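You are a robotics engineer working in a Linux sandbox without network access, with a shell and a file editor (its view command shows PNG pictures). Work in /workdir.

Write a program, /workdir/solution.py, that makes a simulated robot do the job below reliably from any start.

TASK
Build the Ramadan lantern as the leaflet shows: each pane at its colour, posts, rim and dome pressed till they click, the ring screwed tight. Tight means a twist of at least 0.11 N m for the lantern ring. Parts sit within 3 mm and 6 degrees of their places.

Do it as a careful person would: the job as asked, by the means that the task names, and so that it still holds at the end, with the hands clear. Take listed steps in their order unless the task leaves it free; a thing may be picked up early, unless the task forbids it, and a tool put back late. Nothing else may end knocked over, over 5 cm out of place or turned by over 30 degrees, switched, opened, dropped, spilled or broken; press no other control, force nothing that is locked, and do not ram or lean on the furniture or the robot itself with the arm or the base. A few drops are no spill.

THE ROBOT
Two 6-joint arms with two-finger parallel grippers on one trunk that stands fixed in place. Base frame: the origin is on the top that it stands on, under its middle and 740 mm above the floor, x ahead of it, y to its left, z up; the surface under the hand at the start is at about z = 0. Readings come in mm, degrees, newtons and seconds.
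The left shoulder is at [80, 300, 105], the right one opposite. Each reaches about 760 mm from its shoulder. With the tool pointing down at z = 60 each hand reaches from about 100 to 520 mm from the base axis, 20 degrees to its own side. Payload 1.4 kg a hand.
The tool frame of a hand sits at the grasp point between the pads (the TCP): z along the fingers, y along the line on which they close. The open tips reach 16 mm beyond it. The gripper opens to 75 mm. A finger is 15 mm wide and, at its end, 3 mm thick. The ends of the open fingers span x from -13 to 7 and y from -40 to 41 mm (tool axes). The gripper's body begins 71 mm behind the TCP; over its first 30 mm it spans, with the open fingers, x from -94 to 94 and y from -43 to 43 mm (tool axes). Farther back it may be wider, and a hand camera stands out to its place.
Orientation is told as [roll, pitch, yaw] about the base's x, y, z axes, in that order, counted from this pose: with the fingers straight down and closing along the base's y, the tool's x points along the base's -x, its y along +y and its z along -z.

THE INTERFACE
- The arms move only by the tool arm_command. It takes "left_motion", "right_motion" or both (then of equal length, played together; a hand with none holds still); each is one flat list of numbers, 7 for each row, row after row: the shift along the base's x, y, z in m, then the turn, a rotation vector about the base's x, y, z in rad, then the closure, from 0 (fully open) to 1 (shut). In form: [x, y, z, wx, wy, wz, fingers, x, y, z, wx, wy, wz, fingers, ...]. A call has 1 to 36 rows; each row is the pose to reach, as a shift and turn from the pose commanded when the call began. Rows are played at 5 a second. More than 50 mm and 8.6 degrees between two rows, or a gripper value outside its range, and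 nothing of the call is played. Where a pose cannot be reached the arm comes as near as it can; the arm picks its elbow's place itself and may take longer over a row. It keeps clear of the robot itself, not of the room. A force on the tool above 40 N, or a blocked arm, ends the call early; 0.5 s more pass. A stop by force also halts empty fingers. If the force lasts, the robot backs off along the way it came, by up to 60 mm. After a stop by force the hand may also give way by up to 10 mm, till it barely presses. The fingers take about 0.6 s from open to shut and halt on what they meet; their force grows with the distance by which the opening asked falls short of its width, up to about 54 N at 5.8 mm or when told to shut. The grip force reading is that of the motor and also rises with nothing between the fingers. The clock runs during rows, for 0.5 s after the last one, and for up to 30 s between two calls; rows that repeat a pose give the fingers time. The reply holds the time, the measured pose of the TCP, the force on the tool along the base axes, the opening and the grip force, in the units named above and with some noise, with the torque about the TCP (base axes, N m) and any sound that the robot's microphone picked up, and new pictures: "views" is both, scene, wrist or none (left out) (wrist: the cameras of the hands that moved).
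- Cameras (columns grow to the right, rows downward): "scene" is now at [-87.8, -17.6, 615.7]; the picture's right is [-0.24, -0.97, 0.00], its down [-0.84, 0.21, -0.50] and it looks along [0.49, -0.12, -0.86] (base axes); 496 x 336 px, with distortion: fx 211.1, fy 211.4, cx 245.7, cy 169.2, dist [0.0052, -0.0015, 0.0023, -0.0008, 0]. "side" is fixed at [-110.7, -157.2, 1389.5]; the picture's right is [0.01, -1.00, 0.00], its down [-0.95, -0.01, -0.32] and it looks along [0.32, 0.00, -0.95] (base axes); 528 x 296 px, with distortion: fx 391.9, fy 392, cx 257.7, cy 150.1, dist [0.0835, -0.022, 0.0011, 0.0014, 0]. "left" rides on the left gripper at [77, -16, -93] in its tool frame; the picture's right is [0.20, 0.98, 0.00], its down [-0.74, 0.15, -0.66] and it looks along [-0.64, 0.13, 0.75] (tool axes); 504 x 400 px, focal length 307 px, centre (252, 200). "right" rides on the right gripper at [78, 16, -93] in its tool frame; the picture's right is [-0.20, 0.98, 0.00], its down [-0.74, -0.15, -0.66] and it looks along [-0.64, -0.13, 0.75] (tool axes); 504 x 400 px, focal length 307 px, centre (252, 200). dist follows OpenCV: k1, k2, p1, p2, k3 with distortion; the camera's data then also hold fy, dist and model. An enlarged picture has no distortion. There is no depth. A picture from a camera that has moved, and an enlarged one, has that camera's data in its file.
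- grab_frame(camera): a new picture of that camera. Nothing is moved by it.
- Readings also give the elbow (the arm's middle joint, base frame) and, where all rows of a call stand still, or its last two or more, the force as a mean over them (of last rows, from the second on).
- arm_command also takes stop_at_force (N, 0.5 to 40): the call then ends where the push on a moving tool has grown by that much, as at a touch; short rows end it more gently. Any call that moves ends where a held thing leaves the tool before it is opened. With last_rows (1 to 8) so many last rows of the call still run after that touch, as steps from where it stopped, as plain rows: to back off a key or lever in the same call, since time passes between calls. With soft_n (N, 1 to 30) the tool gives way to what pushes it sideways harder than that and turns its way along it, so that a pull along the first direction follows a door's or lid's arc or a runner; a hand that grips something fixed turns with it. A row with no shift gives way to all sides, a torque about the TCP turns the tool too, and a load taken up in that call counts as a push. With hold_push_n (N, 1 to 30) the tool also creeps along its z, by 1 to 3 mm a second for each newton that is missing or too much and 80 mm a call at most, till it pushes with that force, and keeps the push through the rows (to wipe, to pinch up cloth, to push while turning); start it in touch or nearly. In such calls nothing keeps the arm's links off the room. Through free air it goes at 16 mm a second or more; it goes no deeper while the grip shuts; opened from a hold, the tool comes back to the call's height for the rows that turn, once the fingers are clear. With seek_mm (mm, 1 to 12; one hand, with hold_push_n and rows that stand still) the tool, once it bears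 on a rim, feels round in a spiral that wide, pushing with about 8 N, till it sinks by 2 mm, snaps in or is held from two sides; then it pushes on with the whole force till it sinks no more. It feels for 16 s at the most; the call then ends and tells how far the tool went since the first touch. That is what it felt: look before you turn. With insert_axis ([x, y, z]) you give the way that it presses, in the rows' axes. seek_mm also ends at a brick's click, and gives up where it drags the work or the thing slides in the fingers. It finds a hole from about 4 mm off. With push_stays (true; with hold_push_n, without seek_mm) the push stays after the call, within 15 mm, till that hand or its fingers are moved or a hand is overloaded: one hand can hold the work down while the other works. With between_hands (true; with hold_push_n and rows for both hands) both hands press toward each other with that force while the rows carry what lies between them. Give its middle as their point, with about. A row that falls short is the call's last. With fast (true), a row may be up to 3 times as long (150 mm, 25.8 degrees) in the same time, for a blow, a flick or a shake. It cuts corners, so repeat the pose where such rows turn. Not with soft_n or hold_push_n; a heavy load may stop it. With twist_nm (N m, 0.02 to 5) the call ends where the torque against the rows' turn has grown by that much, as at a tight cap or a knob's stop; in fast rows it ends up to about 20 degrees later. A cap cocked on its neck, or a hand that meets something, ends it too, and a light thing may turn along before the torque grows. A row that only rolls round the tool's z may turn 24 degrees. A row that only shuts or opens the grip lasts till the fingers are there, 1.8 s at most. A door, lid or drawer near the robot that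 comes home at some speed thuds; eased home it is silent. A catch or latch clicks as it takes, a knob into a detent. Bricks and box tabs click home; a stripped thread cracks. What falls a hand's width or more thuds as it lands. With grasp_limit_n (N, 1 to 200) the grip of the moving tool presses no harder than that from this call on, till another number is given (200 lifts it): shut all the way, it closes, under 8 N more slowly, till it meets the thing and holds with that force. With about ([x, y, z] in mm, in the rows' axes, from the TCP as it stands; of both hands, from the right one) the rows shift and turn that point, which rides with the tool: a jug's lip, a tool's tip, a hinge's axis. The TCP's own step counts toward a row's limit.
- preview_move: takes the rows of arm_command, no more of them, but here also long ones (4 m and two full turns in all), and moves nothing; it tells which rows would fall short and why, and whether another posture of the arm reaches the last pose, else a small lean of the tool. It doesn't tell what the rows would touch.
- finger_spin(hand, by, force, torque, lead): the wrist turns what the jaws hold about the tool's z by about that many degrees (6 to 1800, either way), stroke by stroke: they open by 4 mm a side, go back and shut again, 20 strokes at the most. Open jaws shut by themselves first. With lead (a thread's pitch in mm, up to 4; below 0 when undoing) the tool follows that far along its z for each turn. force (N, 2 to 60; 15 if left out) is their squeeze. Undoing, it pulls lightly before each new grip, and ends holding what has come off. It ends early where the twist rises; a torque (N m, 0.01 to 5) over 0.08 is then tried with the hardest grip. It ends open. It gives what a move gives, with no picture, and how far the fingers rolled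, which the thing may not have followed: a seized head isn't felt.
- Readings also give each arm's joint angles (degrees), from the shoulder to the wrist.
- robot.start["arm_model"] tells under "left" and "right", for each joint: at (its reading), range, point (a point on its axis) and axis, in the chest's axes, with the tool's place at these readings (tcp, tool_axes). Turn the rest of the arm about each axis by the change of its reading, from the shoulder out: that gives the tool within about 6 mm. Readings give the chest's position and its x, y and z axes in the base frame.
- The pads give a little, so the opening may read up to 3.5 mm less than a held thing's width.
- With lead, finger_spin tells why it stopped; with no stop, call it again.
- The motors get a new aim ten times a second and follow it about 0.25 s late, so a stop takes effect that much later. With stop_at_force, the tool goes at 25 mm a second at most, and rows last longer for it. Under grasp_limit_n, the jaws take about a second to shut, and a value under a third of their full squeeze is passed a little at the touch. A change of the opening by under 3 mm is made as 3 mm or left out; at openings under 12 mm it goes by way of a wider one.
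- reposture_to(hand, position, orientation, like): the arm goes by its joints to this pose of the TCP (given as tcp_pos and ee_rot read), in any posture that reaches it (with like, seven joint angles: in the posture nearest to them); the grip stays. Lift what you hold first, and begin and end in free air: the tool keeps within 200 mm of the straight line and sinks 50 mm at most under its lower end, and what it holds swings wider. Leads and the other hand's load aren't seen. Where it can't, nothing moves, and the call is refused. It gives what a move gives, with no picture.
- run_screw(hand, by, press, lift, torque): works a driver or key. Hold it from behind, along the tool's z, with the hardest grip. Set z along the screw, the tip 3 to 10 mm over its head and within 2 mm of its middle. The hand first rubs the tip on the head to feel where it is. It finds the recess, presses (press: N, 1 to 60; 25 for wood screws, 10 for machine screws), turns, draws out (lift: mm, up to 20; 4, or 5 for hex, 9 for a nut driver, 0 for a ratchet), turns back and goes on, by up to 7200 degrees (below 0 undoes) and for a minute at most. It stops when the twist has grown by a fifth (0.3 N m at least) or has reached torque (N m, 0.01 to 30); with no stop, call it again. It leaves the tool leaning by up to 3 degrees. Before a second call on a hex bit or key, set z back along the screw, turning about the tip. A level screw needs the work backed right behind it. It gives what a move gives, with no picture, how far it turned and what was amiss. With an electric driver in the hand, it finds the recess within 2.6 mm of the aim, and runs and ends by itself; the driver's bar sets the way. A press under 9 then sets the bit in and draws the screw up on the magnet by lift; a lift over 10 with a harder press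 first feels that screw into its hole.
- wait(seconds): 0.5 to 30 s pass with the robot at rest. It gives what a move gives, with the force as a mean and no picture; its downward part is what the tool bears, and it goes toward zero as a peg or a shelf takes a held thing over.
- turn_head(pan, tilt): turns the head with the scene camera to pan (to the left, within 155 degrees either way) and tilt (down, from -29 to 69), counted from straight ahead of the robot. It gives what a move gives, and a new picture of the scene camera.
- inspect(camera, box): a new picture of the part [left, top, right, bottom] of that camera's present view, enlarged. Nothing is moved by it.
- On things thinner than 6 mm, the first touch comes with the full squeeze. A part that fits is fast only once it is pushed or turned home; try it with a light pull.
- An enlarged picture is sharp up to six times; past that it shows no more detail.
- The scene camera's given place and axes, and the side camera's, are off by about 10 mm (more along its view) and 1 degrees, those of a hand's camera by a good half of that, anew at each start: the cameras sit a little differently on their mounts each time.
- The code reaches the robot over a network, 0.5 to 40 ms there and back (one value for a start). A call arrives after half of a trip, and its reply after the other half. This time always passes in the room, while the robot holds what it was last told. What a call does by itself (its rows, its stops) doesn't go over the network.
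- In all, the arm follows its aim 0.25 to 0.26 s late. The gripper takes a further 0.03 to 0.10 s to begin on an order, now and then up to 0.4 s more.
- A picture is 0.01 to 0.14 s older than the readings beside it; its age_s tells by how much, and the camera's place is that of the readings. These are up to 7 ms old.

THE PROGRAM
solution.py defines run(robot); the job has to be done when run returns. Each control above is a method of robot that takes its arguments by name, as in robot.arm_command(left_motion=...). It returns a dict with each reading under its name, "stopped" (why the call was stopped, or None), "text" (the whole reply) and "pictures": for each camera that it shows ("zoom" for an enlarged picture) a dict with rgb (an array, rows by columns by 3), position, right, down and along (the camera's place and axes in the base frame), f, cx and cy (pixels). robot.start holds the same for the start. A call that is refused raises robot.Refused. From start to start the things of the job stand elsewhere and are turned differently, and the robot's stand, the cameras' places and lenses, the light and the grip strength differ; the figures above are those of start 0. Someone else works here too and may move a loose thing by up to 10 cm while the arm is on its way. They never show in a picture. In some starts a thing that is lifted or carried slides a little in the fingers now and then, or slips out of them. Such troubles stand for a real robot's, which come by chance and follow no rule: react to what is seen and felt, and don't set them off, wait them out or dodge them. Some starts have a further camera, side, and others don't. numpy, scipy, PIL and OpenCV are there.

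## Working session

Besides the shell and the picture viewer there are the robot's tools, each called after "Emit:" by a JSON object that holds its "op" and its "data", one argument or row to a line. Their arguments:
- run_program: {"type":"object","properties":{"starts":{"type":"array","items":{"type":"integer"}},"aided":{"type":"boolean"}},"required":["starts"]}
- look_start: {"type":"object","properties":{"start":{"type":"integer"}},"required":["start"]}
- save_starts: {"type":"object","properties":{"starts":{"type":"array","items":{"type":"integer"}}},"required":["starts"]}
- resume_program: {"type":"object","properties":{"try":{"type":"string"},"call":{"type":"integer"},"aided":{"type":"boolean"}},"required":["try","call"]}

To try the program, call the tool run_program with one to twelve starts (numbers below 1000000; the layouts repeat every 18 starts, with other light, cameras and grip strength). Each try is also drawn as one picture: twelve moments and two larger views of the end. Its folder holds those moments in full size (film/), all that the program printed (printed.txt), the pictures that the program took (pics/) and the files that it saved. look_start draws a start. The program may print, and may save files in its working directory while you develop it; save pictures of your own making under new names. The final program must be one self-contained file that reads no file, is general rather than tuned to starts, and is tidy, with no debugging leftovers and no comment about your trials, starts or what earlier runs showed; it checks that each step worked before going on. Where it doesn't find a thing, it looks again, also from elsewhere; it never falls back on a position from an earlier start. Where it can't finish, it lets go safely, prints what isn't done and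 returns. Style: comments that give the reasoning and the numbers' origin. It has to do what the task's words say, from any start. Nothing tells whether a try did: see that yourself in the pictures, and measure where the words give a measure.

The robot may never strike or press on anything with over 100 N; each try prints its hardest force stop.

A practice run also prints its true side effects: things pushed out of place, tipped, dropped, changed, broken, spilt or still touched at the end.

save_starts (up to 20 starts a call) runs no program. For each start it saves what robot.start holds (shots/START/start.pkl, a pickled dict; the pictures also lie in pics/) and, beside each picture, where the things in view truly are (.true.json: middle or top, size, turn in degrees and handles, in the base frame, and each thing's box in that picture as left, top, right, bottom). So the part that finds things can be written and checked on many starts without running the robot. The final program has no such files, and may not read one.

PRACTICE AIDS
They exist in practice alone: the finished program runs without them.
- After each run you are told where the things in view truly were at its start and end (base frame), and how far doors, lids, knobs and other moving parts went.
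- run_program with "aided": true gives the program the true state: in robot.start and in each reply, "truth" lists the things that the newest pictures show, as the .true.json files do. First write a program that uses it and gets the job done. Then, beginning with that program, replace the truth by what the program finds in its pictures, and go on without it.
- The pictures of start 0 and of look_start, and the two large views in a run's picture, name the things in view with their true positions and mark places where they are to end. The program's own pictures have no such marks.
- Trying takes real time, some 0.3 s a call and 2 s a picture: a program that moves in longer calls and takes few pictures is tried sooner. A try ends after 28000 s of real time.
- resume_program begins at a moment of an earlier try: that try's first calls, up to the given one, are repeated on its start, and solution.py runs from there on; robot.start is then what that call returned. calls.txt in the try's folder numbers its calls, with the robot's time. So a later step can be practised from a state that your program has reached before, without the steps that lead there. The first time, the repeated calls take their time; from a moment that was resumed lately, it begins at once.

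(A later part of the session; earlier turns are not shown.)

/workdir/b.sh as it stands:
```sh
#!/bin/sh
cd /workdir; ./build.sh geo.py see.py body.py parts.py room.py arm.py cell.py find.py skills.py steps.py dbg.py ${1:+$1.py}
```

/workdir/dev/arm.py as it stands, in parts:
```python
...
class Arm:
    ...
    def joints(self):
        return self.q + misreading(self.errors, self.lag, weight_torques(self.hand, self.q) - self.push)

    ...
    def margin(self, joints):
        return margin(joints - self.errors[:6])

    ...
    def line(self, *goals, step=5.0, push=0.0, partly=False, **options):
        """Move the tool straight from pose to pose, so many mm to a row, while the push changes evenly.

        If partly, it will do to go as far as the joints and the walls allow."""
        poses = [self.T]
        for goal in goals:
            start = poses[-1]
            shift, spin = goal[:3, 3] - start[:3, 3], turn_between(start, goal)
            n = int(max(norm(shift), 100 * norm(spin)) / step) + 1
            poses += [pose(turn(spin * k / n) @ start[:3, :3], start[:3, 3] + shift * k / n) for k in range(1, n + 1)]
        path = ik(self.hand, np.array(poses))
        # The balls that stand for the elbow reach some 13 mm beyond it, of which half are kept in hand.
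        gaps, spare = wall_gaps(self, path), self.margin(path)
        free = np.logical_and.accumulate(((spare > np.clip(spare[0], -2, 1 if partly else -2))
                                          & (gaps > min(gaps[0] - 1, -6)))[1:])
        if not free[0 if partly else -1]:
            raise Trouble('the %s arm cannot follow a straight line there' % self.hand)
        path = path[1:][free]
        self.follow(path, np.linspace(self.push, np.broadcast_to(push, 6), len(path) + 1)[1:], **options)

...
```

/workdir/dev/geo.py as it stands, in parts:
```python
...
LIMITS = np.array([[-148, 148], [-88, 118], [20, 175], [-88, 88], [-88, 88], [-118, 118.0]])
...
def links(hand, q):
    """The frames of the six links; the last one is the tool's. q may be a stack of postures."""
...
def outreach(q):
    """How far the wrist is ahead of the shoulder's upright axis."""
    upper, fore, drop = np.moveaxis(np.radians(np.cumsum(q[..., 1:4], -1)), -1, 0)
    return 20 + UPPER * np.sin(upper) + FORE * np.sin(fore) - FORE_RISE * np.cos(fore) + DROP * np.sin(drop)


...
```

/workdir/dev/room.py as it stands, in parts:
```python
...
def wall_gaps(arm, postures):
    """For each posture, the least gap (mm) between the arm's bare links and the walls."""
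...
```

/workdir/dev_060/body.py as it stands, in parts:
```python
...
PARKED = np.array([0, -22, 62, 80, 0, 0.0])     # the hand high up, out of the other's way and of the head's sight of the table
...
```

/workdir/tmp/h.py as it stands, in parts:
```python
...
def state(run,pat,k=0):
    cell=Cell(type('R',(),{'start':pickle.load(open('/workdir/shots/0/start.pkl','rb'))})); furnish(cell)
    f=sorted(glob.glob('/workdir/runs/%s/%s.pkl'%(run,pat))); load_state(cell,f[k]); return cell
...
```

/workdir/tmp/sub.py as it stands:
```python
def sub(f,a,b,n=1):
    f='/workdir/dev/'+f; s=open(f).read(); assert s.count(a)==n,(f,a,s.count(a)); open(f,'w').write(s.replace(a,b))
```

```bash
cd /workdir && cat > tmp/e2.py <<'E'
import sys; sys.path.insert(0,'tmp')
from sub import sub
sub('arm.py','''        # The balls that stand for the elbow reach some 13 mm beyond it, of which half are kept in hand.
        gaps, spare = wall_gaps(self, path), self.margin(path)
        free = np.logical_and.accumulate(((spare > np.clip(spare[0], -2, 1 if partly else -2))
                                          & (gaps > min(gaps[0] - 1, -6)))[1:])
''','''        gaps, spare = wall_gaps(self, path), self.margin(path)
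        in_range = spare[1:] > np.clip(spare[0] - 1, -2, 2 if partly else -2)
        off_walls = gaps[1:] > min(gaps[0] - 1, -6)     # the balls that stand for the elbow reach some 13 mm beyond it
        free = np.logical_and.accumulate(in_range & off_walls)
''')
E
python3 tmp/e2.py && ./b.sh && cat tmp/many.sh tmp/batch.sh && python3 - <<'E'
exec(open('/workdir/tmp/h.py').read())
q=np.random.default_rng(0).uniform(LIMITS[:,0],LIMITS[:,1],(5,6))
f=links('left',q); print(outreach(q), np.einsum('ni,ni->n',f[4][:,:3,3]-f[0][:,:3,3],f[0][:,:3,0]), outreach(PARKED))
cell=state('060_start1079','s*_end'); J=np.loadtxt('runs/060_start1079/joints.txt'); m=(J[:,0]>615)&(J[:,0]<636)
print(np.c_[J[m,0],wall_gaps(cell.left,J[m,1:7])].T)
E
```

```text
#!/bin/bash
# many.sh "layouts" seed opts...
export OMP_NUM_THREADS=1 OPENBLAS_NUM_THREADS=1; cp /workdir/solution.py /workdir/tmp/sol_$$.py; export SOL=/workdir/tmp/sol_$$.py
L=$1; S=$2; shift 2
echo $L | tr ' ' '\n' | xargs -P 2 -I{} sh -c "timeout 900 python3 /workdir/dev/sim.py {} $S $* > /workdir/tmp/o_{}_$S.txt 2>&1"
for l in $L; do echo "== $l"; uniq -c /workdir/tmp/o_${l}_$S.txt | tail -n 12 | cut -c5-200; done; rm $SOL
#!/bin/bash
# batch.sh first last : random layouts in the mini-sim
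export OMP_NUM_THREADS=1 OPENBLAS_NUM_THREADS=1; cp /workdir/solution.py /workdir/tmp/sol_b$1.py; export SOL=/workdir/tmp/sol_b$1.py
python3 - $1 $2 <<'P' | xargs -P 2 -L 1 sh -c 'nice -n 19 timeout 2400 python3 /workdir/dev/sim.py "$@" > /workdir/tmp/batch/$2.txt 2>&1; echo "ARGS $@" >> /workdir/tmp/batch/$2.txt; rm -f /workdir/simruns/$1_$2/m0*.pkl' x
import sys,random
for s in range(int(sys.argv[1]),int(sys.argv[2])+1):
    r=random.Random(s); o=['rand=1']
    if r.random()<.4: o.append('slide=0.2')
    if r.random()<.4: o.append('drop='+r.choice(['candle','red_pane','post','post','rim','dome','crown','ring']))
    if r.random()<.4: o.append('move='+r.choice(['candle','rim','dome','crown','ring','base']))
    print(r.choice([0,1,2,3,4,7,8,9,10,15,17]),s,*o)
P
[-281.12  303.08  -91.17    8.09   28.26] [-281.12  303.08  -91.17    8.09   28.26] 96.71003700431115
[[616.   617.   620.   621.   622.   623.   627.   628.   632.   633.   634.   635.  ]
 [ -2.14  -7.08 -10.69  -9.69  -9.69 -13.58 -15.53 -15.44 -15.61 -14.13  10.    10.  ]]
```

```bash
cd /workdir && time tmp/many.sh "17 4" 301 2>&1 | tail -20
```

```text
== 17
  1    SIM 274 HIT left wall -1.7 ball 186 load
  1 BUILT
  1 real 265 sim 1151 calls 883 arm 93 pics 32
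  1 RESULT 17 301 in base: 17 snapped 8 twist 0.27
== 4
  1 BUILT
  1 real 256 sim 1093 calls 855 arm 93 pics 30
  1 RESULT 4 301 in base: 17 snapped 8 twist 0.27
real	4m25.969s
user	8m25.773s
sys	0m4.498s
```

```bash
cd /workdir && grep -n -B8 -A4 "HIT" simruns/17_301/log.txt | grep -v "   #" | cut -c1-220; (nohup tmp/batch.sh 200 235 >/dev/null 2>&1 &) ; sleep 1; echo started
```

```text
230-c181 drag [432.1 228.8 3.5 -0.1 -0.8 13.3] 4.29 0.00 -0.06 3.20 [0 0 0.] 
231-c186 see left pane rack [429.6 228.4 -0 0 0 13.4] [0.27 -0.04 -0.04 0.01 0.03 0.11] 0.98 470 
232-c188 see left candle [517.8 266.8 0.3 -0 -0.1 24.1] [0.01 -0.06 -0.01 0.03 -0.02 0.] 0.84 104 
233-c188 grasp candle left [0.6 3.5 54.5 -154.7 9.1 -175.7] [-1.5 20.2 101.1 33 8.1 86.] 
234-c188 route 22.00 100 3 3 
235-c190 see left candle [518.1 266.9 0 -0 -0 84.1] [0.13 -0.34 -0.31 0.08 -0.01 -0.] 0.99 145 
236-c192 see left candle [518.1 267 0.1 0 -0.1 84.1] [0.11 0.08 0.03 0.01 -0.1 -0.] 1.00 211 
237-c193 at grasp [0.01 0.04 0.07 -0.04 0.04 -0.01] 
238:c194 SIM HIT left wall -1.7 ball 186 load 
239-c194 closed 21.00 0 
240-c197 lean [(0.98, 109), (0.98, 111), (0.98, 110), (0.07, 8)] [537.9 265 12.9 -24.1 -0 84.3] 
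241-c198 lifted 21.00 
242-c198 route 22.00 100 6 3 
started
```

Emit:
{"op": "run_program", "data": {
  "starts": [1084,1085,1086,1087,1088,1089,1090,1091,1092,1093,1094,1095],
  "aided": false
}}

```text
start 1084: the program ran to its end; ended at 1633 s after 1048 calls; force stops 0; side effects: none; picture: runs/061_start1084/film.png
truly, at the start (base frame, mm): lantern base middle [313.0, -123.0, 19.0], turned 115.0 degrees; lantern candle middle [408.0, 395.0, 29.0], turned -99.0 degrees; red pane middle [474.0, 304.0, 56.0], turned 2.0 degrees; green pane middle [477.0, 224.0, 56.0], turned 2.0 degrees; blue pane middle [480.0, 145.0, 56.0], turned 2.0 degrees; red pane middle [476.0, 264.0, 56.0], turned 2.0 degrees; green pane middle [478.0, 185.0, 56.0], turned 2.0 degrees; blue pane middle [481.0, 105.0, 56.0], turned 2.0 degrees; lantern crown middle [336.0, -607.0, 6.0], turned -35.0 degrees; lantern post middle [453.0, 40.0, 54.0], turned -90.0 degrees; lantern post middle [453.0, 0.0, 54.0], turned -90.0 degrees; lantern post middle [453.0, -40.0, 54.0], turned -90.0 degrees; lantern post middle [453.0, -80.0, 54.0], turned -90.0 degrees; lantern post middle [453.0, -120.0, 54.0], turned -90.0 degrees; lantern post middle [453.0, -160.0, 54.0], turned -90.0 degrees; lantern rim middle [219.0, 78.0, 8.0], turned 111.0 degrees
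truly, at the end (base frame, mm): lantern base middle [229.0, 22.0, 19.0], turned 119.0 degrees; lantern candle middle [229.0, 22.0, 45.0], turned -163.0 degrees; red pane middle [272.0, 45.0, 67.0], turned -61.0 degrees; green pane middle [228.0, -27.0, 67.0], turned -1.0 degrees; blue pane middle [271.0, -4.0, 67.0], turned -121.0 degrees; red pane middle [187.0, -1.0, 67.0], turned -61.0 degrees; green pane middle [230.0, 70.0, 67.0], turned -1.0 degrees; blue pane middle [188.0, 47.0, 67.0], turned -121.0 degrees; lantern crown middle [229.0, 22.0, 208.0], turned 63.0 degrees; lantern post middle [202.0, 71.0, 79.0], turned -128.0 degrees; lantern post middle [173.0, 23.0, 79.0], turned -149.0 degrees; lantern post middle [258.0, 70.0, 79.0], turned -76.0 degrees; lantern post middle [200.0, -26.0, 79.0], turned -61.0 degrees; lantern rim middle [229.0, 22.0, 128.0], turned 119.0 degrees; lantern dome middle [229.0, 22.0, 175.0], turned 119.0 degrees; lantern ring middle [229.0, 22.0, 241.0], turned 169.0 degrees
rim: the rim has not clicked
dome: the dome is not seen in its place
BUILT
real 3478 sim 1633 calls 1048 arm 2773 pics 306

start 1085: the program ran to its end; ended at 1568 s after 999 calls; force stops 0; side effects: none; picture: runs/061_start1085/film.png
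truly, at the start (base frame, mm): lantern base middle [271.0, -156.0, 19.0], turned -176.0 degrees; lantern candle middle [120.0, -113.0, 29.0], turned 83.0 degrees; red pane middle [454.0, 340.0, 56.0], turned 1.0 degrees; green pane middle [455.0, 260.0, 56.0], turned 1.0 degrees; blue pane middle [457.0, 180.0, 56.0], turned 1.0 degrees; red pane middle [454.0, 300.0, 56.0], turned 1.0 degrees; green pane middle [456.0, 220.0, 56.0], turned 1.0 degrees; blue pane middle [457.0, 140.0, 56.0], turned 1.0 degrees; lantern crown middle [268.0, -445.0, 6.0], turned -149.0 degrees; lantern post middle [453.0, 40.0, 54.0], turned -90.0 degrees; lantern post middle [453.0, 0.0, 54.0], turned -90.0 degrees; lantern post middle [453.0, -40.0, 54.0], turned -90.0 degrees; lantern post middle [453.0, -80.0, 54.0], turned -90.0 degrees; lantern post middle [453.0, -120.0, 54.0], turned -90.0 degrees; lantern post middle [453.0, -160.0, 54.0], turned -90.0 degrees; lantern rim middle [329.0, 20.0, 8.0], turned -88.0 degrees
truly, at the end (base frame, mm): lantern base middle [218.0, 30.0, 19.0], turned -177.0 degrees; lantern candle middle [218.0, 29.0, 45.0], turned 70.0 degrees; red pane middle [215.0, 75.0, 67.0], turned 3.0 degrees; green pane middle [175.0, 52.0, 67.0], turned -117.0 degrees; blue pane middle [177.0, 3.0, 67.0], turned -57.0 degrees; red pane middle [220.0, -19.0, 67.0], turned 2.0 degrees; green pane middle [258.0, 8.0, 67.0], turned -117.0 degrees; blue pane middle [261.0, 57.0, 67.0], turned -57.0 degrees; lantern crown middle [217.0, 29.0, 208.0], turned -50.0 degrees; lantern post middle [187.0, 77.0, 79.0], turned -118.0 degrees; lantern post middle [162.0, 27.0, 79.0], turned -47.0 degrees; lantern post middle [243.0, 79.0, 79.0], turned -47.0 degrees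; lantern post middle [192.0, -20.0, 79.0], turned -67.0 degrees; lantern post middle [274.0, 32.0, 79.0], turned -28.0 degrees; lantern post middle [248.0, -18.0, 79.0], turned -58.0 degrees; lantern rim middle [218.0, 30.0, 128.0], turned -118.0 degrees
post: the fingers missed the post
BUILT
real 3414 sim 1568 calls 999 arm 2726 pics 301

start 1086: the program ran to its end; ended at 1591 s after 1027 calls; force stops 0; side effects: none; picture: runs/061_start1086/film.png
truly, at the start (base frame, mm): lantern base middle [268.0, -181.0, 19.0], turned -163.0 degrees; lantern candle middle [365.0, 203.0, 29.0], turned 119.0 degrees; red pane middle [455.0, 297.0, 56.0], turned 3.0 degrees; green pane middle [459.0, 217.0, 56.0], turned 3.0 degrees; blue pane middle [464.0, 137.0, 56.0], turned 3.0 degrees; red pane middle [457.0, 257.0, 56.0], turned 3.0 degrees; green pane middle [462.0, 177.0, 56.0], turned 3.0 degrees; blue pane middle [466.0, 97.0, 56.0], turned 3.0 degrees; lantern crown middle [366.0, -334.0, 6.0], turned 116.0 degrees; lantern post middle [455.0, 40.0, 54.0], turned -89.0 degrees; lantern post middle [456.0, 0.0, 54.0], turned -89.0 degrees; lantern post middle [457.0, -40.0, 54.0], turned -89.0 degrees; lantern post middle [458.0, -80.0, 54.0], turned -89.0 degrees; lantern post middle [459.0, -120.0, 54.0], turned -89.0 degrees; lantern post middle [459.0, -160.0, 54.0], turned -89.0 degrees; lantern rim middle [233.0, 86.0, 8.0], turned -70.0 degrees
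truly, at the end (base frame, mm): lantern base middle [186.0, 11.0, 19.0], turned 171.0 degrees; lantern candle middle [186.0, 11.0, 45.0], turned 132.0 degrees; red pane middle [179.0, -38.0, 67.0], turned -9.0 degrees; green pane middle [222.0, -18.0, 67.0], turned -129.0 degrees; blue pane middle [232.0, 28.0, 67.0], turned -69.0 degrees; red pane middle [194.0, 58.0, 67.0], turned -9.0 degrees; green pane middle [149.0, 41.0, 67.0], turned -129.0 degrees; blue pane middle [141.0, -7.0, 67.0], turned -69.0 degrees; lantern crown middle [187.0, 11.0, 208.0], turned 177.0 degrees; lantern post middle [166.0, 63.0, 79.0], turned -127.0 degrees; lantern post middle [131.0, 19.0, 79.0], turned -132.0 degrees; lantern post middle [151.0, -33.0, 79.0], turned -42.0 degrees; lantern rim middle [186.0, 11.0, 128.0], turned -69.0 degrees; lantern dome middle [186.0, 11.0, 175.0], turned 51.0 degrees; lantern ring middle [186.0, 11.0, 241.0], turned 133.0 degrees; lantern leaflet middle [484.0, -405.0, 147.0], turned -90.0 degrees
ring: the right arm fell short: stopped in row 9 (right hand): the held thing left the tool; the commanded pose is now the measured one
BUILT
real 3369 sim 1591 calls 1027 arm 2710 pics 292

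start 1087: the program ran to its end; ended at 1553 s after 974 calls; force stops 0; side effects: none; picture: runs/061_start1087/film.png
truly, at the start (base frame, mm): lantern base middle [240.0, -121.0, 19.0], turned -20.0 degrees; lantern candle middle [514.0, 118.0, 29.0], turned -102.0 degrees; red pane middle [448.0, 348.0, 56.0], turned 0.0 degrees; green pane middle [448.0, 268.0, 56.0], turned 0.0 degrees; blue pane middle [448.0, 188.0, 56.0], turned 0.0 degrees; red pane middle [448.0, 308.0, 56.0], turned 0.0 degrees; green pane middle [448.0, 228.0, 56.0], turned 0.0 degrees; blue pane middle [448.0, 148.0, 56.0], turned 0.0 degrees; lantern crown middle [359.0, -493.0, 6.0], turned 47.0 degrees; lantern post middle [453.0, 40.0, 54.0], turned -90.0 degrees; lantern post middle [453.0, 0.0, 54.0], turned -90.0 degrees; lantern post middle [453.0, -40.0, 54.0], turned -90.0 degrees; lantern post middle [453.0, -80.0, 54.0], turned -90.0 degrees; lantern post middle [453.0, -120.0, 54.0], turned -90.0 degrees; lantern post middle [453.0, -160.0, 54.0], turned -90.0 degrees; lantern rim middle [326.0, 75.0, 8.0], turned -81.0 degrees
truly, at the end (base frame, mm): lantern base middle [189.0, -14.0, 19.0], turned -8.0 degrees; lantern candle middle [189.0, -15.0, 45.0], turned -135.0 degrees; red pane middle [196.0, 33.0, 67.0], turned -8.0 degrees; green pane middle [151.0, 16.0, 67.0], turned -128.0 degrees; blue pane middle [234.0, 4.0, 67.0], turned -68.0 degrees; red pane middle [181.0, -65.0, 67.0], turned -8.0 degrees; green pane middle [227.0, -45.0, 67.0], turned -128.0 degrees; blue pane middle [144.0, -32.0, 67.0], turned -68.0 degrees; lantern crown middle [190.0, -14.0, 208.0], turned 125.0 degrees; lantern post middle [169.0, 38.0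, 79.0], turned -127.0 degrees; lantern post middle [134.0, -6.0, 79.0], turned -40.0 degrees; lantern post middle [224.0, 30.0, 79.0], turned -99.0 degrees; lantern post middle [154.0, -58.0, 79.0], turned -67.0 degrees; lantern post middle [245.0, -23.0, 79.0], turned -23.0 degrees; lantern post middle [210.0, -66.0, 79.0], turned -99.0 degrees; lantern rim middle [189.0, -14.0, 128.0], turned -129.0 degrees
BUILT
real 3376 sim 1553 calls 974 arm 2699 pics 276

start 1088: the program ran to its end; ended at 1505 s after 972 calls; force stops 0; side effects: none; picture: runs/061_start1088/film.png
truly, at the start (base frame, mm): lantern base middle [333.0, -105.0, 19.0], turned -90.0 degrees; lantern candle middle [404.0, 435.0, 29.0], turned 116.0 degrees; red pane middle [453.0, 343.0, 56.0], turned 0.0 degrees; green pane middle [453.0, 263.0, 56.0], turned 0.0 degrees; blue pane middle [453.0, 183.0, 56.0], turned 0.0 degrees; red pane middle [453.0, 303.0, 56.0], turned 0.0 degrees; green pane middle [453.0, 223.0, 56.0], turned 0.0 degrees; blue pane middle [453.0, 143.0, 56.0], turned 0.0 degrees; lantern crown middle [308.0, -540.0, 6.0], turned -146.0 degrees; lantern post middle [453.0, 90.0, 54.0], turned -90.0 degrees; lantern post middle [453.0, 50.0, 54.0], turned -90.0 degrees; lantern post middle [453.0, 10.0, 54.0], turned -90.0 degrees; lantern post middle [453.0, -30.0, 54.0], turned -90.0 degrees; lantern post middle [453.0, -70.0, 54.0], turned -90.0 degrees; lantern post middle [453.0, -110.0, 54.0], turned -90.0 degrees; lantern rim middle [299.0, 162.0, 8.0], turned -133.0 degrees
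truly, at the end (base frame, mm): lantern base middle [210.0, 15.0, 19.0], turned -62.0 degrees; lantern candle middle [210.0, 16.0, 45.0], turned 55.0 degrees; red pane middle [167.0, -8.0, 67.0], turned -62.0 degrees; green pane middle [208.0, -36.0, 67.0], turned -2.0 degrees; blue pane middle [169.0, 41.0, 67.0], turned -122.0 degrees; red pane middle [250.0, 37.0, 67.0], turned -62.0 degrees; green pane middle [212.0, 64.0, 67.0], turned -2.0 degrees; blue pane middle [251.0, -10.0, 67.0], turned -123.0 degrees; lantern crown middle [209.0, 16.0, 208.0], turned -49.0 degrees; lantern post middle [183.0, 65.0, 79.0], turned -135.0 degrees; lantern post middle [154.0, 17.0, 79.0], turned -64.0 degrees; lantern post middle [180.0, -32.0, 79.0], turned -77.0 degrees; lantern rim middle [210.0, 15.0, 128.0], turned 178.0 degrees; lantern dome middle [210.0, 15.0, 175.0], turned 178.0 degrees; lantern ring middle [210.0, 15.0, 241.0], turned -177.0 degrees; lantern leaflet middle [484.0, -355.0, 147.0], turned -90.0 degrees
green pane: the green pane is not seen in its place
dome: the left arm fell short: stopped in row 6 (left hand): the held thing left the tool; the commanded pose is now the measured one
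BUILT
real 3271 sim 1505 calls 972 arm 2629 pics 292

start 1089: the program ran to its end; ended at 1537 s after 954 calls; force stops 0; side effects: none; picture: runs/061_start1089/film.png
truly, at the start (base frame, mm): lantern base middle [333.0, -150.0, 19.0], turned -89.0 degrees; lantern candle middle [452.0, 387.0, 29.0], turned 102.0 degrees; red pane middle [448.0, 324.0, 56.0], turned 6.0 degrees; green pane middle [456.0, 244.0, 56.0], turned 6.0 degrees; blue pane middle [464.0, 164.0, 56.0], turned 6.0 degrees; red pane middle [452.0, 284.0, 56.0], turned 6.0 degrees; green pane middle [460.0, 204.0, 56.0], turned 6.0 degrees; blue pane middle [467.0, 125.0, 56.0], turned 6.0 degrees; lantern crown middle [361.0, -423.0, 6.0], turned 61.0 degrees; lantern post middle [453.0, 40.0, 54.0], turned -90.0 degrees; lantern post middle [453.0, 0.0, 54.0], turned -90.0 degrees; lantern post middle [453.0, -40.0, 54.0], turned -90.0 degrees; lantern post middle [453.0, -80.0, 54.0], turned -90.0 degrees; lantern post middle [453.0, -120.0, 54.0], turned -90.0 degrees; lantern post middle [453.0, -160.0, 54.0], turned -90.0 degrees; lantern rim middle [288.0, 43.0, 8.0], turned -90.0 degrees
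truly, at the end (base frame, mm): lantern base middle [225.0, 39.0, 19.0], turned -116.0 degrees; lantern candle middle [225.0, 38.0, 45.0], turned 42.0 degrees; red pane middle [268.0, 18.0, 67.0], turned -116.0 degrees; green pane middle [182.0, 10.0, 67.0], turned -56.0 degrees; blue pane middle [228.0, -10.0, 67.0], turned 4.0 degrees; red pane middle [181.0, 60.0, 67.0], turned -116.0 degrees; green pane middle [265.0, 66.0, 67.0], turned -56.0 degrees; blue pane middle [221.0, 87.0, 67.0], turned 4.0 degrees; lantern crown middle [224.0, 38.0, 208.0], turned 157.0 degrees; lantern post middle [193.0, 85.0, 79.0], turned -117.0 degrees; lantern post middle [169.0, 35.0, 79.0], turned -40.0 degrees; lantern post middle [249.0, 89.0, 79.0], turned -61.0 degrees; lantern post middle [200.0, -12.0, 79.0], turned -55.0 degrees; lantern rim middle [225.0, 39.0, 128.0], turned -56.0 degrees; lantern dome middle [225.0, 39.0, 175.0], turned 4.0 degrees; lantern ring middle [225.0, 39.0, 241.0], turned 131.0 degrees
dome: the dome is not seen in its place
BUILT
real 3223 sim 1537 calls 954 arm 2604 pics 287

start 1090: the program ran to its end; ended at 1716 s after 1092 calls; force stops 0; side effects: none; picture: runs/061_start1090/film.png
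truly, at the start (base frame, mm): lantern base middle [247.0, -101.0, 19.0], turned 174.0 degrees; lantern candle middle [515.0, 198.0, 29.0], turned 5.0 degrees; red pane middle [434.0, 369.0, 56.0], turned 5.0 degrees; green pane middle [442.0, 290.0, 56.0], turned 5.0 degrees; blue pane middle [450.0, 210.0, 56.0], turned 5.0 degrees; red pane middle [438.0, 330.0, 56.0], turned 5.0 degrees; green pane middle [446.0, 250.0, 56.0], turned 5.0 degrees; blue pane middle [453.0, 170.0, 56.0], turned 5.0 degrees; lantern crown middle [324.0, -412.0, 6.0], turned -75.0 degrees; lantern post middle [451.0, 91.0, 54.0], turned -91.0 degrees; lantern post middle [450.0, 51.0, 54.0], turned -91.0 degrees; lantern post middle [449.0, 11.0, 54.0], turned -91.0 degrees; lantern post middle [448.0, -29.0, 54.0], turned -91.0 degrees; lantern post middle [447.0, -69.0, 54.0], turned -91.0 degrees; lantern post middle [446.0, -109.0, 54.0], turned -91.0 degrees; lantern rim middle [279.0, 132.0, 8.0], turned 151.0 degrees
truly, at the end (base frame, mm): lantern base middle [196.0, -14.0, 19.0], turned 169.0 degrees; lantern candle middle [196.0, -14.0, 45.0], turned 92.0 degrees; red pane middle [187.0, -61.0, 67.0], turned -11.0 degrees; green pane middle [233.0, -46.0, 67.0], turned -131.0 degrees; blue pane middle [240.0, 1.0, 67.0], turned -71.0 degrees; red pane middle [206.0, 34.0, 67.0], turned -11.0 degrees; green pane middle [160.0, 18.0, 67.0], turned -131.0 degrees; blue pane middle [150.0, -29.0, 67.0], turned -71.0 degrees; lantern crown middle [196.0, -14.0, 208.0], turned -11.0 degrees; lantern post middle [178.0, 39.0, 79.0], turned -146.0 degrees; lantern post middle [141.0, -3.0, 79.0], turned -157.0 degrees; lantern post middle [233.0, 28.0, 79.0], turned -102.0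 degrees; lantern post middle [159.0, -56.0, 79.0], turned -107.0 degrees; lantern post middle [251.0, -25.0, 79.0], turned -69.0 degrees; lantern post middle [214.0, -67.0, 79.0], turned -91.0 degrees; lantern rim middle [196.0, -14.0, 128.0], turned 109.0 degrees
base: the base is not at its site
rim: the left arm fell short: stopped in row 9 (left hand): the held thing left the tool; the commanded pose is now the measured one
BUILT
real 3713 sim 1716 calls 1092 arm 2980 pics 316

start 1091: the program ran to its end; ended at 1575 s after 1003 calls; force stops 0; side effects: none; picture: runs/061_start1091/film.png
truly, at the start (base frame, mm): lantern base middle [290.0, -122.0, 19.0], turned -9.0 degrees; lantern candle middle [357.0, 276.0, 29.0], turned -131.0 degrees; red pane middle [449.0, 298.0, 56.0], turned 2.0 degrees; green pane middle [451.0, 218.0, 56.0], turned 2.0 degrees; blue pane middle [453.0, 138.0, 56.0], turned 2.0 degrees; red pane middle [450.0, 258.0, 56.0], turned 2.0 degrees; green pane middle [452.0, 178.0, 56.0], turned 2.0 degrees; blue pane middle [455.0, 98.0, 56.0], turned 2.0 degrees; lantern crown middle [332.0, -314.0, 6.0], turned 132.0 degrees; lantern post middle [453.0, 40.0, 54.0], turned -90.0 degrees; lantern post middle [453.0, 0.0, 54.0], turned -90.0 degrees; lantern post middle [453.0, -40.0, 54.0], turned -90.0 degrees; lantern post middle [453.0, -80.0, 54.0], turned -90.0 degrees; lantern post middle [453.0, -120.0, 54.0], turned -90.0 degrees; lantern post middle [453.0, -160.0, 54.0], turned -90.0 degrees; lantern rim middle [266.0, 87.0, 8.0], turned -120.0 degrees
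truly, at the end (base frame, mm): lantern base middle [232.0, 18.0, 19.0], turned -1.0 degrees; lantern candle middle [232.0, 17.0, 45.0], turned 31.0 degrees; red pane middle [232.0, -30.0, 67.0], turned -1.0 degrees; green pane middle [272.0, -6.0, 67.0], turned -121.0 degrees; blue pane middle [190.0, -6.0, 67.0], turned -61.0 degrees; red pane middle [233.0, 66.0, 67.0], turned -1.0 degrees; green pane middle [191.0, 43.0, 67.0], turned -121.0 degrees; blue pane middle [272.0, 40.0, 67.0], turned -61.0 degrees; lantern crown middle [233.0, 18.0, 208.0], turned -158.0 degrees; lantern post middle [205.0, 67.0, 79.0], turned -123.0 degrees; lantern post middle [176.0, 19.0, 79.0], turned -121.0 degrees; lantern post middle [261.0, 66.0, 79.0], turned -87.0 degrees; lantern post middle [204.0, -30.0, 79.0], turned -56.0 degrees; lantern post middle [288.0, 17.0, 79.0], turned -31.0 degrees; lantern post middle [260.0, -31.0, 79.0], turned -74.0 degrees; lantern rim middle [232.0, 18.0, 128.0], turned -121.0 degrees
post: the left arm fell short: stopped in row 6 (left hand): the held thing left the tool; the commanded pose is now the measured one
ring: the right arm fell short: stopped in row 7 (right hand): the held thing left the tool; the commanded pose is now the measured one
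ring: the right arm fell short: stopped in row 9 (right hand): the held thing left the tool; the commanded pose is now the measured one
BUILT
real 3277 sim 1575 calls 1003 arm 2634 pics 286

start 1092: the program ran to its end; ended at 1519 s after 921 calls; force stops 0; side effects: none; picture: runs/061_start1092/film.png
truly, at the start (base frame, mm): lantern base middle [335.0, -110.0, 19.0], turned -87.0 degrees; lantern candle middle [337.0, 400.0, 29.0], turned -149.0 degrees; red pane middle [461.0, 346.0, 56.0], turned 10.0 degrees; green pane middle [475.0, 268.0, 56.0], turned 10.0 degrees; blue pane middle [488.0, 189.0, 56.0], turned 10.0 degrees; red pane middle [468.0, 307.0, 56.0], turned 10.0 degrees; green pane middle [481.0, 228.0, 56.0], turned 10.0 degrees; blue pane middle [495.0, 149.0, 56.0], turned 10.0 degrees; lantern crown middle [174.0, -211.0, 6.0], turned -109.0 degrees; lantern post middle [452.0, 92.0, 54.0], turned -92.0 degrees; lantern post middle [451.0, 52.0, 54.0], turned -92.0 degrees; lantern post middle [449.0, 12.0, 54.0], turned -92.0 degrees; lantern post middle [448.0, -28.0, 54.0], turned -92.0 degrees; lantern post middle [447.0, -68.0, 54.0], turned -92.0 degrees; lantern post middle [445.0, -108.0, 54.0], turned -92.0 degrees; lantern rim middle [295.0, 138.0, 8.0], turned 111.0 degrees
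truly, at the end (base frame, mm): lantern base middle [188.0, 2.0, 19.0], turned -69.0 degrees; lantern candle middle [188.0, 2.0, 45.0], turned 69.0 degrees; red pane middle [143.0, -15.0, 67.0], turned -69.0 degrees; green pane middle [196.0, 50.0, 67.0], turned -8.0 degrees; blue pane middle [151.0, 32.0, 67.0], turned -129.0 degrees; red pane middle [236.0, 21.0, 67.0], turned -69.0 degrees; green pane middle [181.0, -46.0, 67.0], turned -9.0 degrees; blue pane middle [226.0, -28.0, 67.0], turned -129.0 degrees; lantern crown middle [188.0, 2.0, 208.0], turned -120.0 degrees; lantern post middle [168.0, 54.0, 79.0], turned -144.0 degrees; lantern post middle [133.0, 11.0, 79.0], turned -161.0 degrees; lantern post middle [224.0, 46.0, 79.0], turned -84.0 degrees; lantern post middle [153.0, -41.0, 79.0], turned -80.0 degrees; lantern post middle [244.0, -6.0, 79.0], turned -53.0 degrees; lantern post middle [209.0, -50.0, 79.0], turned -115.0 degrees; lantern rim middle [188.0, 2.0, 128.0], turned 111.0 degrees
BUILT
real 3325 sim 1519 calls 921 arm 2722 pics 272

start 1093: the program ran to its end; ended at 1654 s after 1031 calls; force stops 0; side effects: none; picture: runs/061_start1093/film.png
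truly, at the start (base frame, mm): lantern base middle [186.0, -69.0, 19.0], turned 11.0 degrees; lantern candle middle [310.0, -28.0, 29.0], turned 124.0 degrees; red pane middle [392.0, 357.0, 56.0], turned -9.0 degrees; green pane middle [379.0, 278.0, 56.0], turned -9.0 degrees; blue pane middle [367.0, 199.0, 56.0], turned -9.0 degrees; red pane middle [385.0, 318.0, 56.0], turned -9.0 degrees; green pane middle [373.0, 239.0, 56.0], turned -9.0 degrees; blue pane middle [360.0, 160.0, 56.0], turned -9.0 degrees; lantern crown middle [310.0, -143.0, 6.0], turned -81.0 degrees; lantern post middle [450.0, 91.0, 54.0], turned -94.0 degrees; lantern post middle [447.0, 51.0, 54.0], turned -94.0 degrees; lantern post middle [444.0, 11.0, 54.0], turned -94.0 degrees; lantern post middle [442.0, -29.0, 54.0], turned -94.0 degrees; lantern post middle [439.0, -69.0, 54.0], turned -94.0 degrees; lantern post middle [437.0, -109.0, 54.0], turned -94.0 degrees; lantern rim middle [221.0, 149.0, 8.0], turned -86.0 degrees
truly, at the end (base frame, mm): lantern base middle [187.0, -13.0, 19.0], turned -9.0 degrees; lantern candle middle [186.0, -13.0, 45.0], turned 44.0 degrees; red pane middle [193.0, 33.0, 67.0], turned -9.0 degrees; green pane middle [147.0, 19.0, 67.0], turned -129.0 degrees; blue pane middle [232.0, 5.0, 67.0], turned -69.0 degrees; red pane middle [179.0, -63.0, 67.0], turned -9.0 degrees; green pane middle [222.0, -42.0, 67.0], turned -129.0 degrees; blue pane middle [142.0, -30.0, 67.0], turned -68.0 degrees; lantern crown middle [186.0, -13.0, 208.0], turned -80.0 degrees; lantern post middle [166.0, 39.0, 79.0], turned -145.0 degrees; lantern post middle [222.0, 31.0, 79.0], turned -128.0 degrees; lantern post middle [131.0, -4.0, 79.0], turned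 161.0 degrees; lantern post middle [242.0, -21.0, 79.0], turned -19.0 degrees; lantern post middle [152.0, -57.0, 79.0], turned -39.0 degrees; lantern post middle [207.0, -65.0, 79.0], turned -65.0 degrees; lantern rim middle [187.0, -13.0, 128.0], turned -129.0 degrees
BUILT
real 3617 sim 1654 calls 1031 arm 2923 pics 314

start 1094: the program ran to its end; ended at 1755 s after 1080 calls; force stops 0; side effects: none; picture: runs/061_start1094/film.png
truly, at the start (base frame, mm): lantern base middle [289.0, -129.0, 19.0], turned -33.0 degrees; lantern candle middle [265.0, 252.0, 29.0], turned -8.0 degrees; red pane middle [460.0, 327.0, 56.0], turned 6.0 degrees; green pane middle [468.0, 247.0, 56.0], turned 6.0 degrees; blue pane middle [476.0, 167.0, 56.0], turned 6.0 degrees; red pane middle [464.0, 287.0, 56.0], turned 6.0 degrees; green pane middle [472.0, 207.0, 56.0], turned 6.0 degrees; blue pane middle [480.0, 128.0, 56.0], turned 6.0 degrees; lantern crown middle [329.0, -506.0, 6.0], turned -92.0 degrees; lantern post middle [453.0, 40.0, 54.0], turned -90.0 degrees; lantern post middle [453.0, 0.0, 54.0], turned -90.0 degrees; lantern post middle [453.0, -40.0, 54.0], turned -90.0 degrees; lantern post middle [453.0, -80.0, 54.0], turned -90.0 degrees; lantern post middle [453.0, -120.0, 54.0], turned -90.0 degrees; lantern post middle [453.0, -160.0, 54.0], turned -90.0 degrees; lantern rim middle [272.0, 106.0, 8.0], turned -155.0 degrees
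truly, at the end (base frame, mm): lantern base middle [217.0, 17.0, 19.0], turned -62.0 degrees; lantern candle middle [217.0, 16.0, 45.0], turned -62.0 degrees; red pane middle [172.0, -7.0, 67.0], turned -62.0 degrees; green pane middle [215.0, -32.0, 67.0], turned -3.0 degrees; blue pane middle [258.0, -10.0, 67.0], turned -122.0 degrees; red pane middle [260.0, 39.0, 67.0], turned -62.0 degrees; green pane middle [219.0, 65.0, 67.0], turned -2.0 degrees; blue pane middle [176.0, 43.0, 67.0], turned -122.0 degrees; lantern crown middle [216.0, 17.0, 208.0], turned -1.0 degrees; lantern post middle [191.0, 67.0, 79.0], turned -124.0 degrees; lantern post middle [161.0, 19.0, 79.0], turned -65.0 degrees; lantern post middle [247.0, 64.0, 79.0], turned -66.0 degrees; lantern post middle [187.0, -30.0, 79.0], turned -63.0 degrees; lantern post middle [273.0, 14.0, 79.0], turned -48.0 degrees; lantern post middle [243.0, -33.0, 79.0], turned -80.0 degrees; lantern rim middle [217.0, 17.0, 128.0], turned 177.0 degrees
BUILT
real 3950 sim 1755 calls 1080 arm 3181 pics 318

start 1095: the program ran to its end; ended at 1827 s after 1156 calls; force stops 0; side effects: none; picture: runs/061_start1095/film.png
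truly, at the start (base frame, mm): lantern base middle [313.0, -78.0, 19.0], turned -109.0 degrees; lantern candle middle [509.0, 359.0, 29.0], turned 2.0 degrees; red pane middle [437.0, 400.0, 56.0], turned -22.0 degrees; green pane middle [407.0, 325.0, 56.0], turned -22.0 degrees; blue pane middle [377.0, 251.0, 56.0], turned -22.0 degrees; red pane middle [422.0, 363.0, 56.0], turned -22.0 degrees; green pane middle [392.0, 288.0, 56.0], turned -22.0 degrees; blue pane middle [362.0, 214.0, 56.0], turned -22.0 degrees; lantern crown middle [195.0, -419.0, 6.0], turned -41.0 degrees; lantern post middle [453.0, 90.0, 54.0], turned -90.0 degrees; lantern post middle [453.0, 50.0, 54.0], turned -90.0 degrees; lantern post middle [453.0, 10.0, 54.0], turned -90.0 degrees; lantern post middle [453.0, -30.0, 54.0], turned -90.0 degrees; lantern post middle [453.0, -70.0, 54.0], turned -90.0 degrees; lantern post middle [453.0, -110.0, 54.0], turned -90.0 degrees; lantern rim middle [335.0, 100.0, 8.0], turned -90.0 degrees
truly, at the end (base frame, mm): lantern base middle [191.0, 5.0, 19.0], turned -127.0 degrees; lantern candle middle [191.0, 5.0, 45.0], turned -66.0 degrees; red pane middle [154.0, 33.0, 67.0], turned -127.0 degrees; green pane middle [146.0, -14.0, 67.0], turned -67.0 degrees; blue pane middle [186.0, -40.0, 67.0], turned -7.0 degrees; red pane middle [232.0, -25.0, 67.0], turned -127.0 degrees; green pane middle [233.0, 24.0, 67.0], turned -67.0 degrees; blue pane middle [196.0, 54.0, 67.0], turned -7.0 degrees; lantern crown middle [190.0, 5.0, 208.0], turned 83.0 degrees; lantern post middle [169.0, 57.0, 79.0], turned -142.0 degrees; lantern post middle [224.0, 50.0, 79.0], turned -113.0 degrees; lantern post middle [135.0, 12.0, 79.0], turned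 -167.0 degrees; lantern post middle [246.0, -1.0, 79.0], turned -26.0 degrees; lantern post middle [157.0, -39.0, 79.0], turned -83.0 degrees; lantern post middle [213.0, -46.0, 79.0], turned -107.0 degrees; lantern rim middle [191.0, 5.0, 128.0], turned -127.0 degrees
BUILT
real 4119 sim 1827 calls 1156 arm 3335 pics 371
```

```bash
cd /workdir && for d in runs/061_*; do echo "$d snaps $(grep -o 'snap' $d/log.txt | wc -l) pops $(grep -c 'pop' $d/log.txt) thud $(grep -c thud $d/log.txt) leant $(grep -c leant $d/log.txt) $(grep ' final ' $d/log.txt | tail -1)"; done; grep -h "TEXT" runs/061_*/log.txt | sed 's/^c[0-9]* *//; s/[0-9]\+/N/g' | sort | uniq -c | sort -rn | cut -c1-200 | head -20; ls tmp/batch | wc -l; for f in tmp/batch/2*.txt; do echo "$(grep ARGS $f | cut -c6-) | $(grep -c HIT $f) hits | $(grep -E 'BUILT|GAVE|CRASH|Giving' $f | cut -c1-120) | $(grep RESULT $f | cut -d' ' -f4-)"; done
```

```text
runs/061_start1084 snaps 8 pops 0 thud 0 leant 0 c1043 final 380.20 0.25 36.50 
runs/061_start1085 snaps 8 pops 0 thud 0 leant 0 c994 final 364.04 0.28 36.60 
runs/061_start1086 snaps 8 pops 0 thud 0 leant 0 c1023 final 169.97 0.34 36.60 
runs/061_start1087 snaps 8 pops 0 thud 0 leant 0 c969 final 268.32 0.27 36.50 
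runs/061_start1088 snaps 8 pops 0 thud 0 leant 0 c967 final 154.05 0.28 36.60 
runs/061_start1089 snaps 8 pops 0 thud 0 leant 0 c949 final 205.94 0.25 36.20 
runs/061_start1090 snaps 8 pops 0 thud 0 leant 0 c1088 final 213.77 0.30 36.50 
runs/061_start1091 snaps 8 pops 0 thud 0 leant 0 c999 final 71.95 0.38 36.50 
runs/061_start1092 snaps 8 pops 0 thud 0 leant 0 c917 final 394.26 0.23 36.80 
runs/061_start1093 snaps 8 pops 0 thud 0 leant 0 c1027 final 269.31 0.28 36.80 
runs/061_start1094 snaps 8 pops 0 thud 0 leant 0 c1075 final 81.91 0.26 36.50 
runs/061_start1095 snaps 8 pops 0 thud 0 leant 0 c1152 final 329.39 0.32 36.70 
     96 TEXT ['heard: snap'] 
     11 TEXT ['stopped in row N (right hand): the torque grew by the amount asked; the commanded pose is now the measured one'] 
      3 TEXT ['stopped in row N (right hand): the held thing left the tool; the commanded pose is now the measured one'] 
      3 TEXT ['stopped in row N (left hand): the held thing left the tool; the commanded pose is now the measured one'] 
      2 TEXT ['stopped in row N (left hand): the torque grew by the amount asked; the commanded pose is now the measured one'] 
24
0 200 rand=1 slide=0.2 drop=candle move=dome | 0 hits | BUILT | in base: 16 snapped 8 twist 0.28
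7 201 rand=1 slide=0.2 drop=candle | 0 hits | GAVE UP no success with the base in 8 tries | in base: 0 snapped 0 twist None
3 202 rand=1 | 1 hits | BUILT | in base: 17 snapped 8 twist 0.28
3 203 rand=1 slide=0.2 | 1 hits | BUILT | in base: 17 snapped 8 twist 0.26
7 204 rand=1 slide=0.2 drop=post move=crown | 4 hits | BUILT | in base: 17 snapped 8 twist 0.26
9 205 rand=1 | 0 hits | BUILT | in base: 17 snapped 8 twist 0.27
3 206 rand=1 slide=0.2 drop=post | 6 hits | BUILT | in base: 17 snapped 8 twist 0.27
3 207 rand=1 | 1 hits | BUILT | in base: 17 snapped 8 twist 0.27
4 208 rand=1 slide=0.2 move=ring | 0 hits | BUILT | in base: 17 snapped 8 twist 0.27
2 209 rand=1 drop=rim move=base | 1 hits | GAVE UP no success with the ring in 8 tries | in base: 16 snapped 8 twist None
8 210 rand=1 slide=0.2 | 1 hits | BUILT | in base: 17 snapped 8 twist 0.28
10 211 rand=1 move=base | 0 hits | BUILT | in base: 17 snapped 8 twist 0.29
0 212 rand=1 slide=0.2 | 1 hits | BUILT | in base: 17 snapped 8 twist 0.26
10 213 rand=1 slide=0.2 drop=candle move=ring | 6 hits | BUILT | in base: 17 snapped 8 twist 0.27
9 214 rand=1 drop=rim | 3 hits | BUILT | in base: 17 snapped 8 twist 0.27
3 215 rand=1 slide=0.2 move=dome | 0 hits | BUILT | in base: 17 snapped 8 twist 0.27
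9 216 rand=1 | 2 hits | BUILT | in base: 17 snapped 8 twist 0.29
1 217 rand=1 drop=rim | 1 hits | BUILT | in base: 17 snapped 8 twist 0.27
10 218 rand=1 slide=0.2 drop=dome move=candle | 0 hits | GAVE UP no success with the ring in 8 tries | in base: 16 snapped 8 twist None
1 219 rand=1 drop=candle move=base | 1 hits | BUILT | in base: 16 snapped 8 twist 0.26
8 220 rand=1 drop=post | 5 hits | BUILT | in base: 17 snapped 8 twist 0.27
3 221 rand=1 slide=0.2 drop=rim | 1 hits | BUILT | in base: 17 snapped 8 twist 0.28
 | 0 hits |  | 
 | 0 hits |  | 
```

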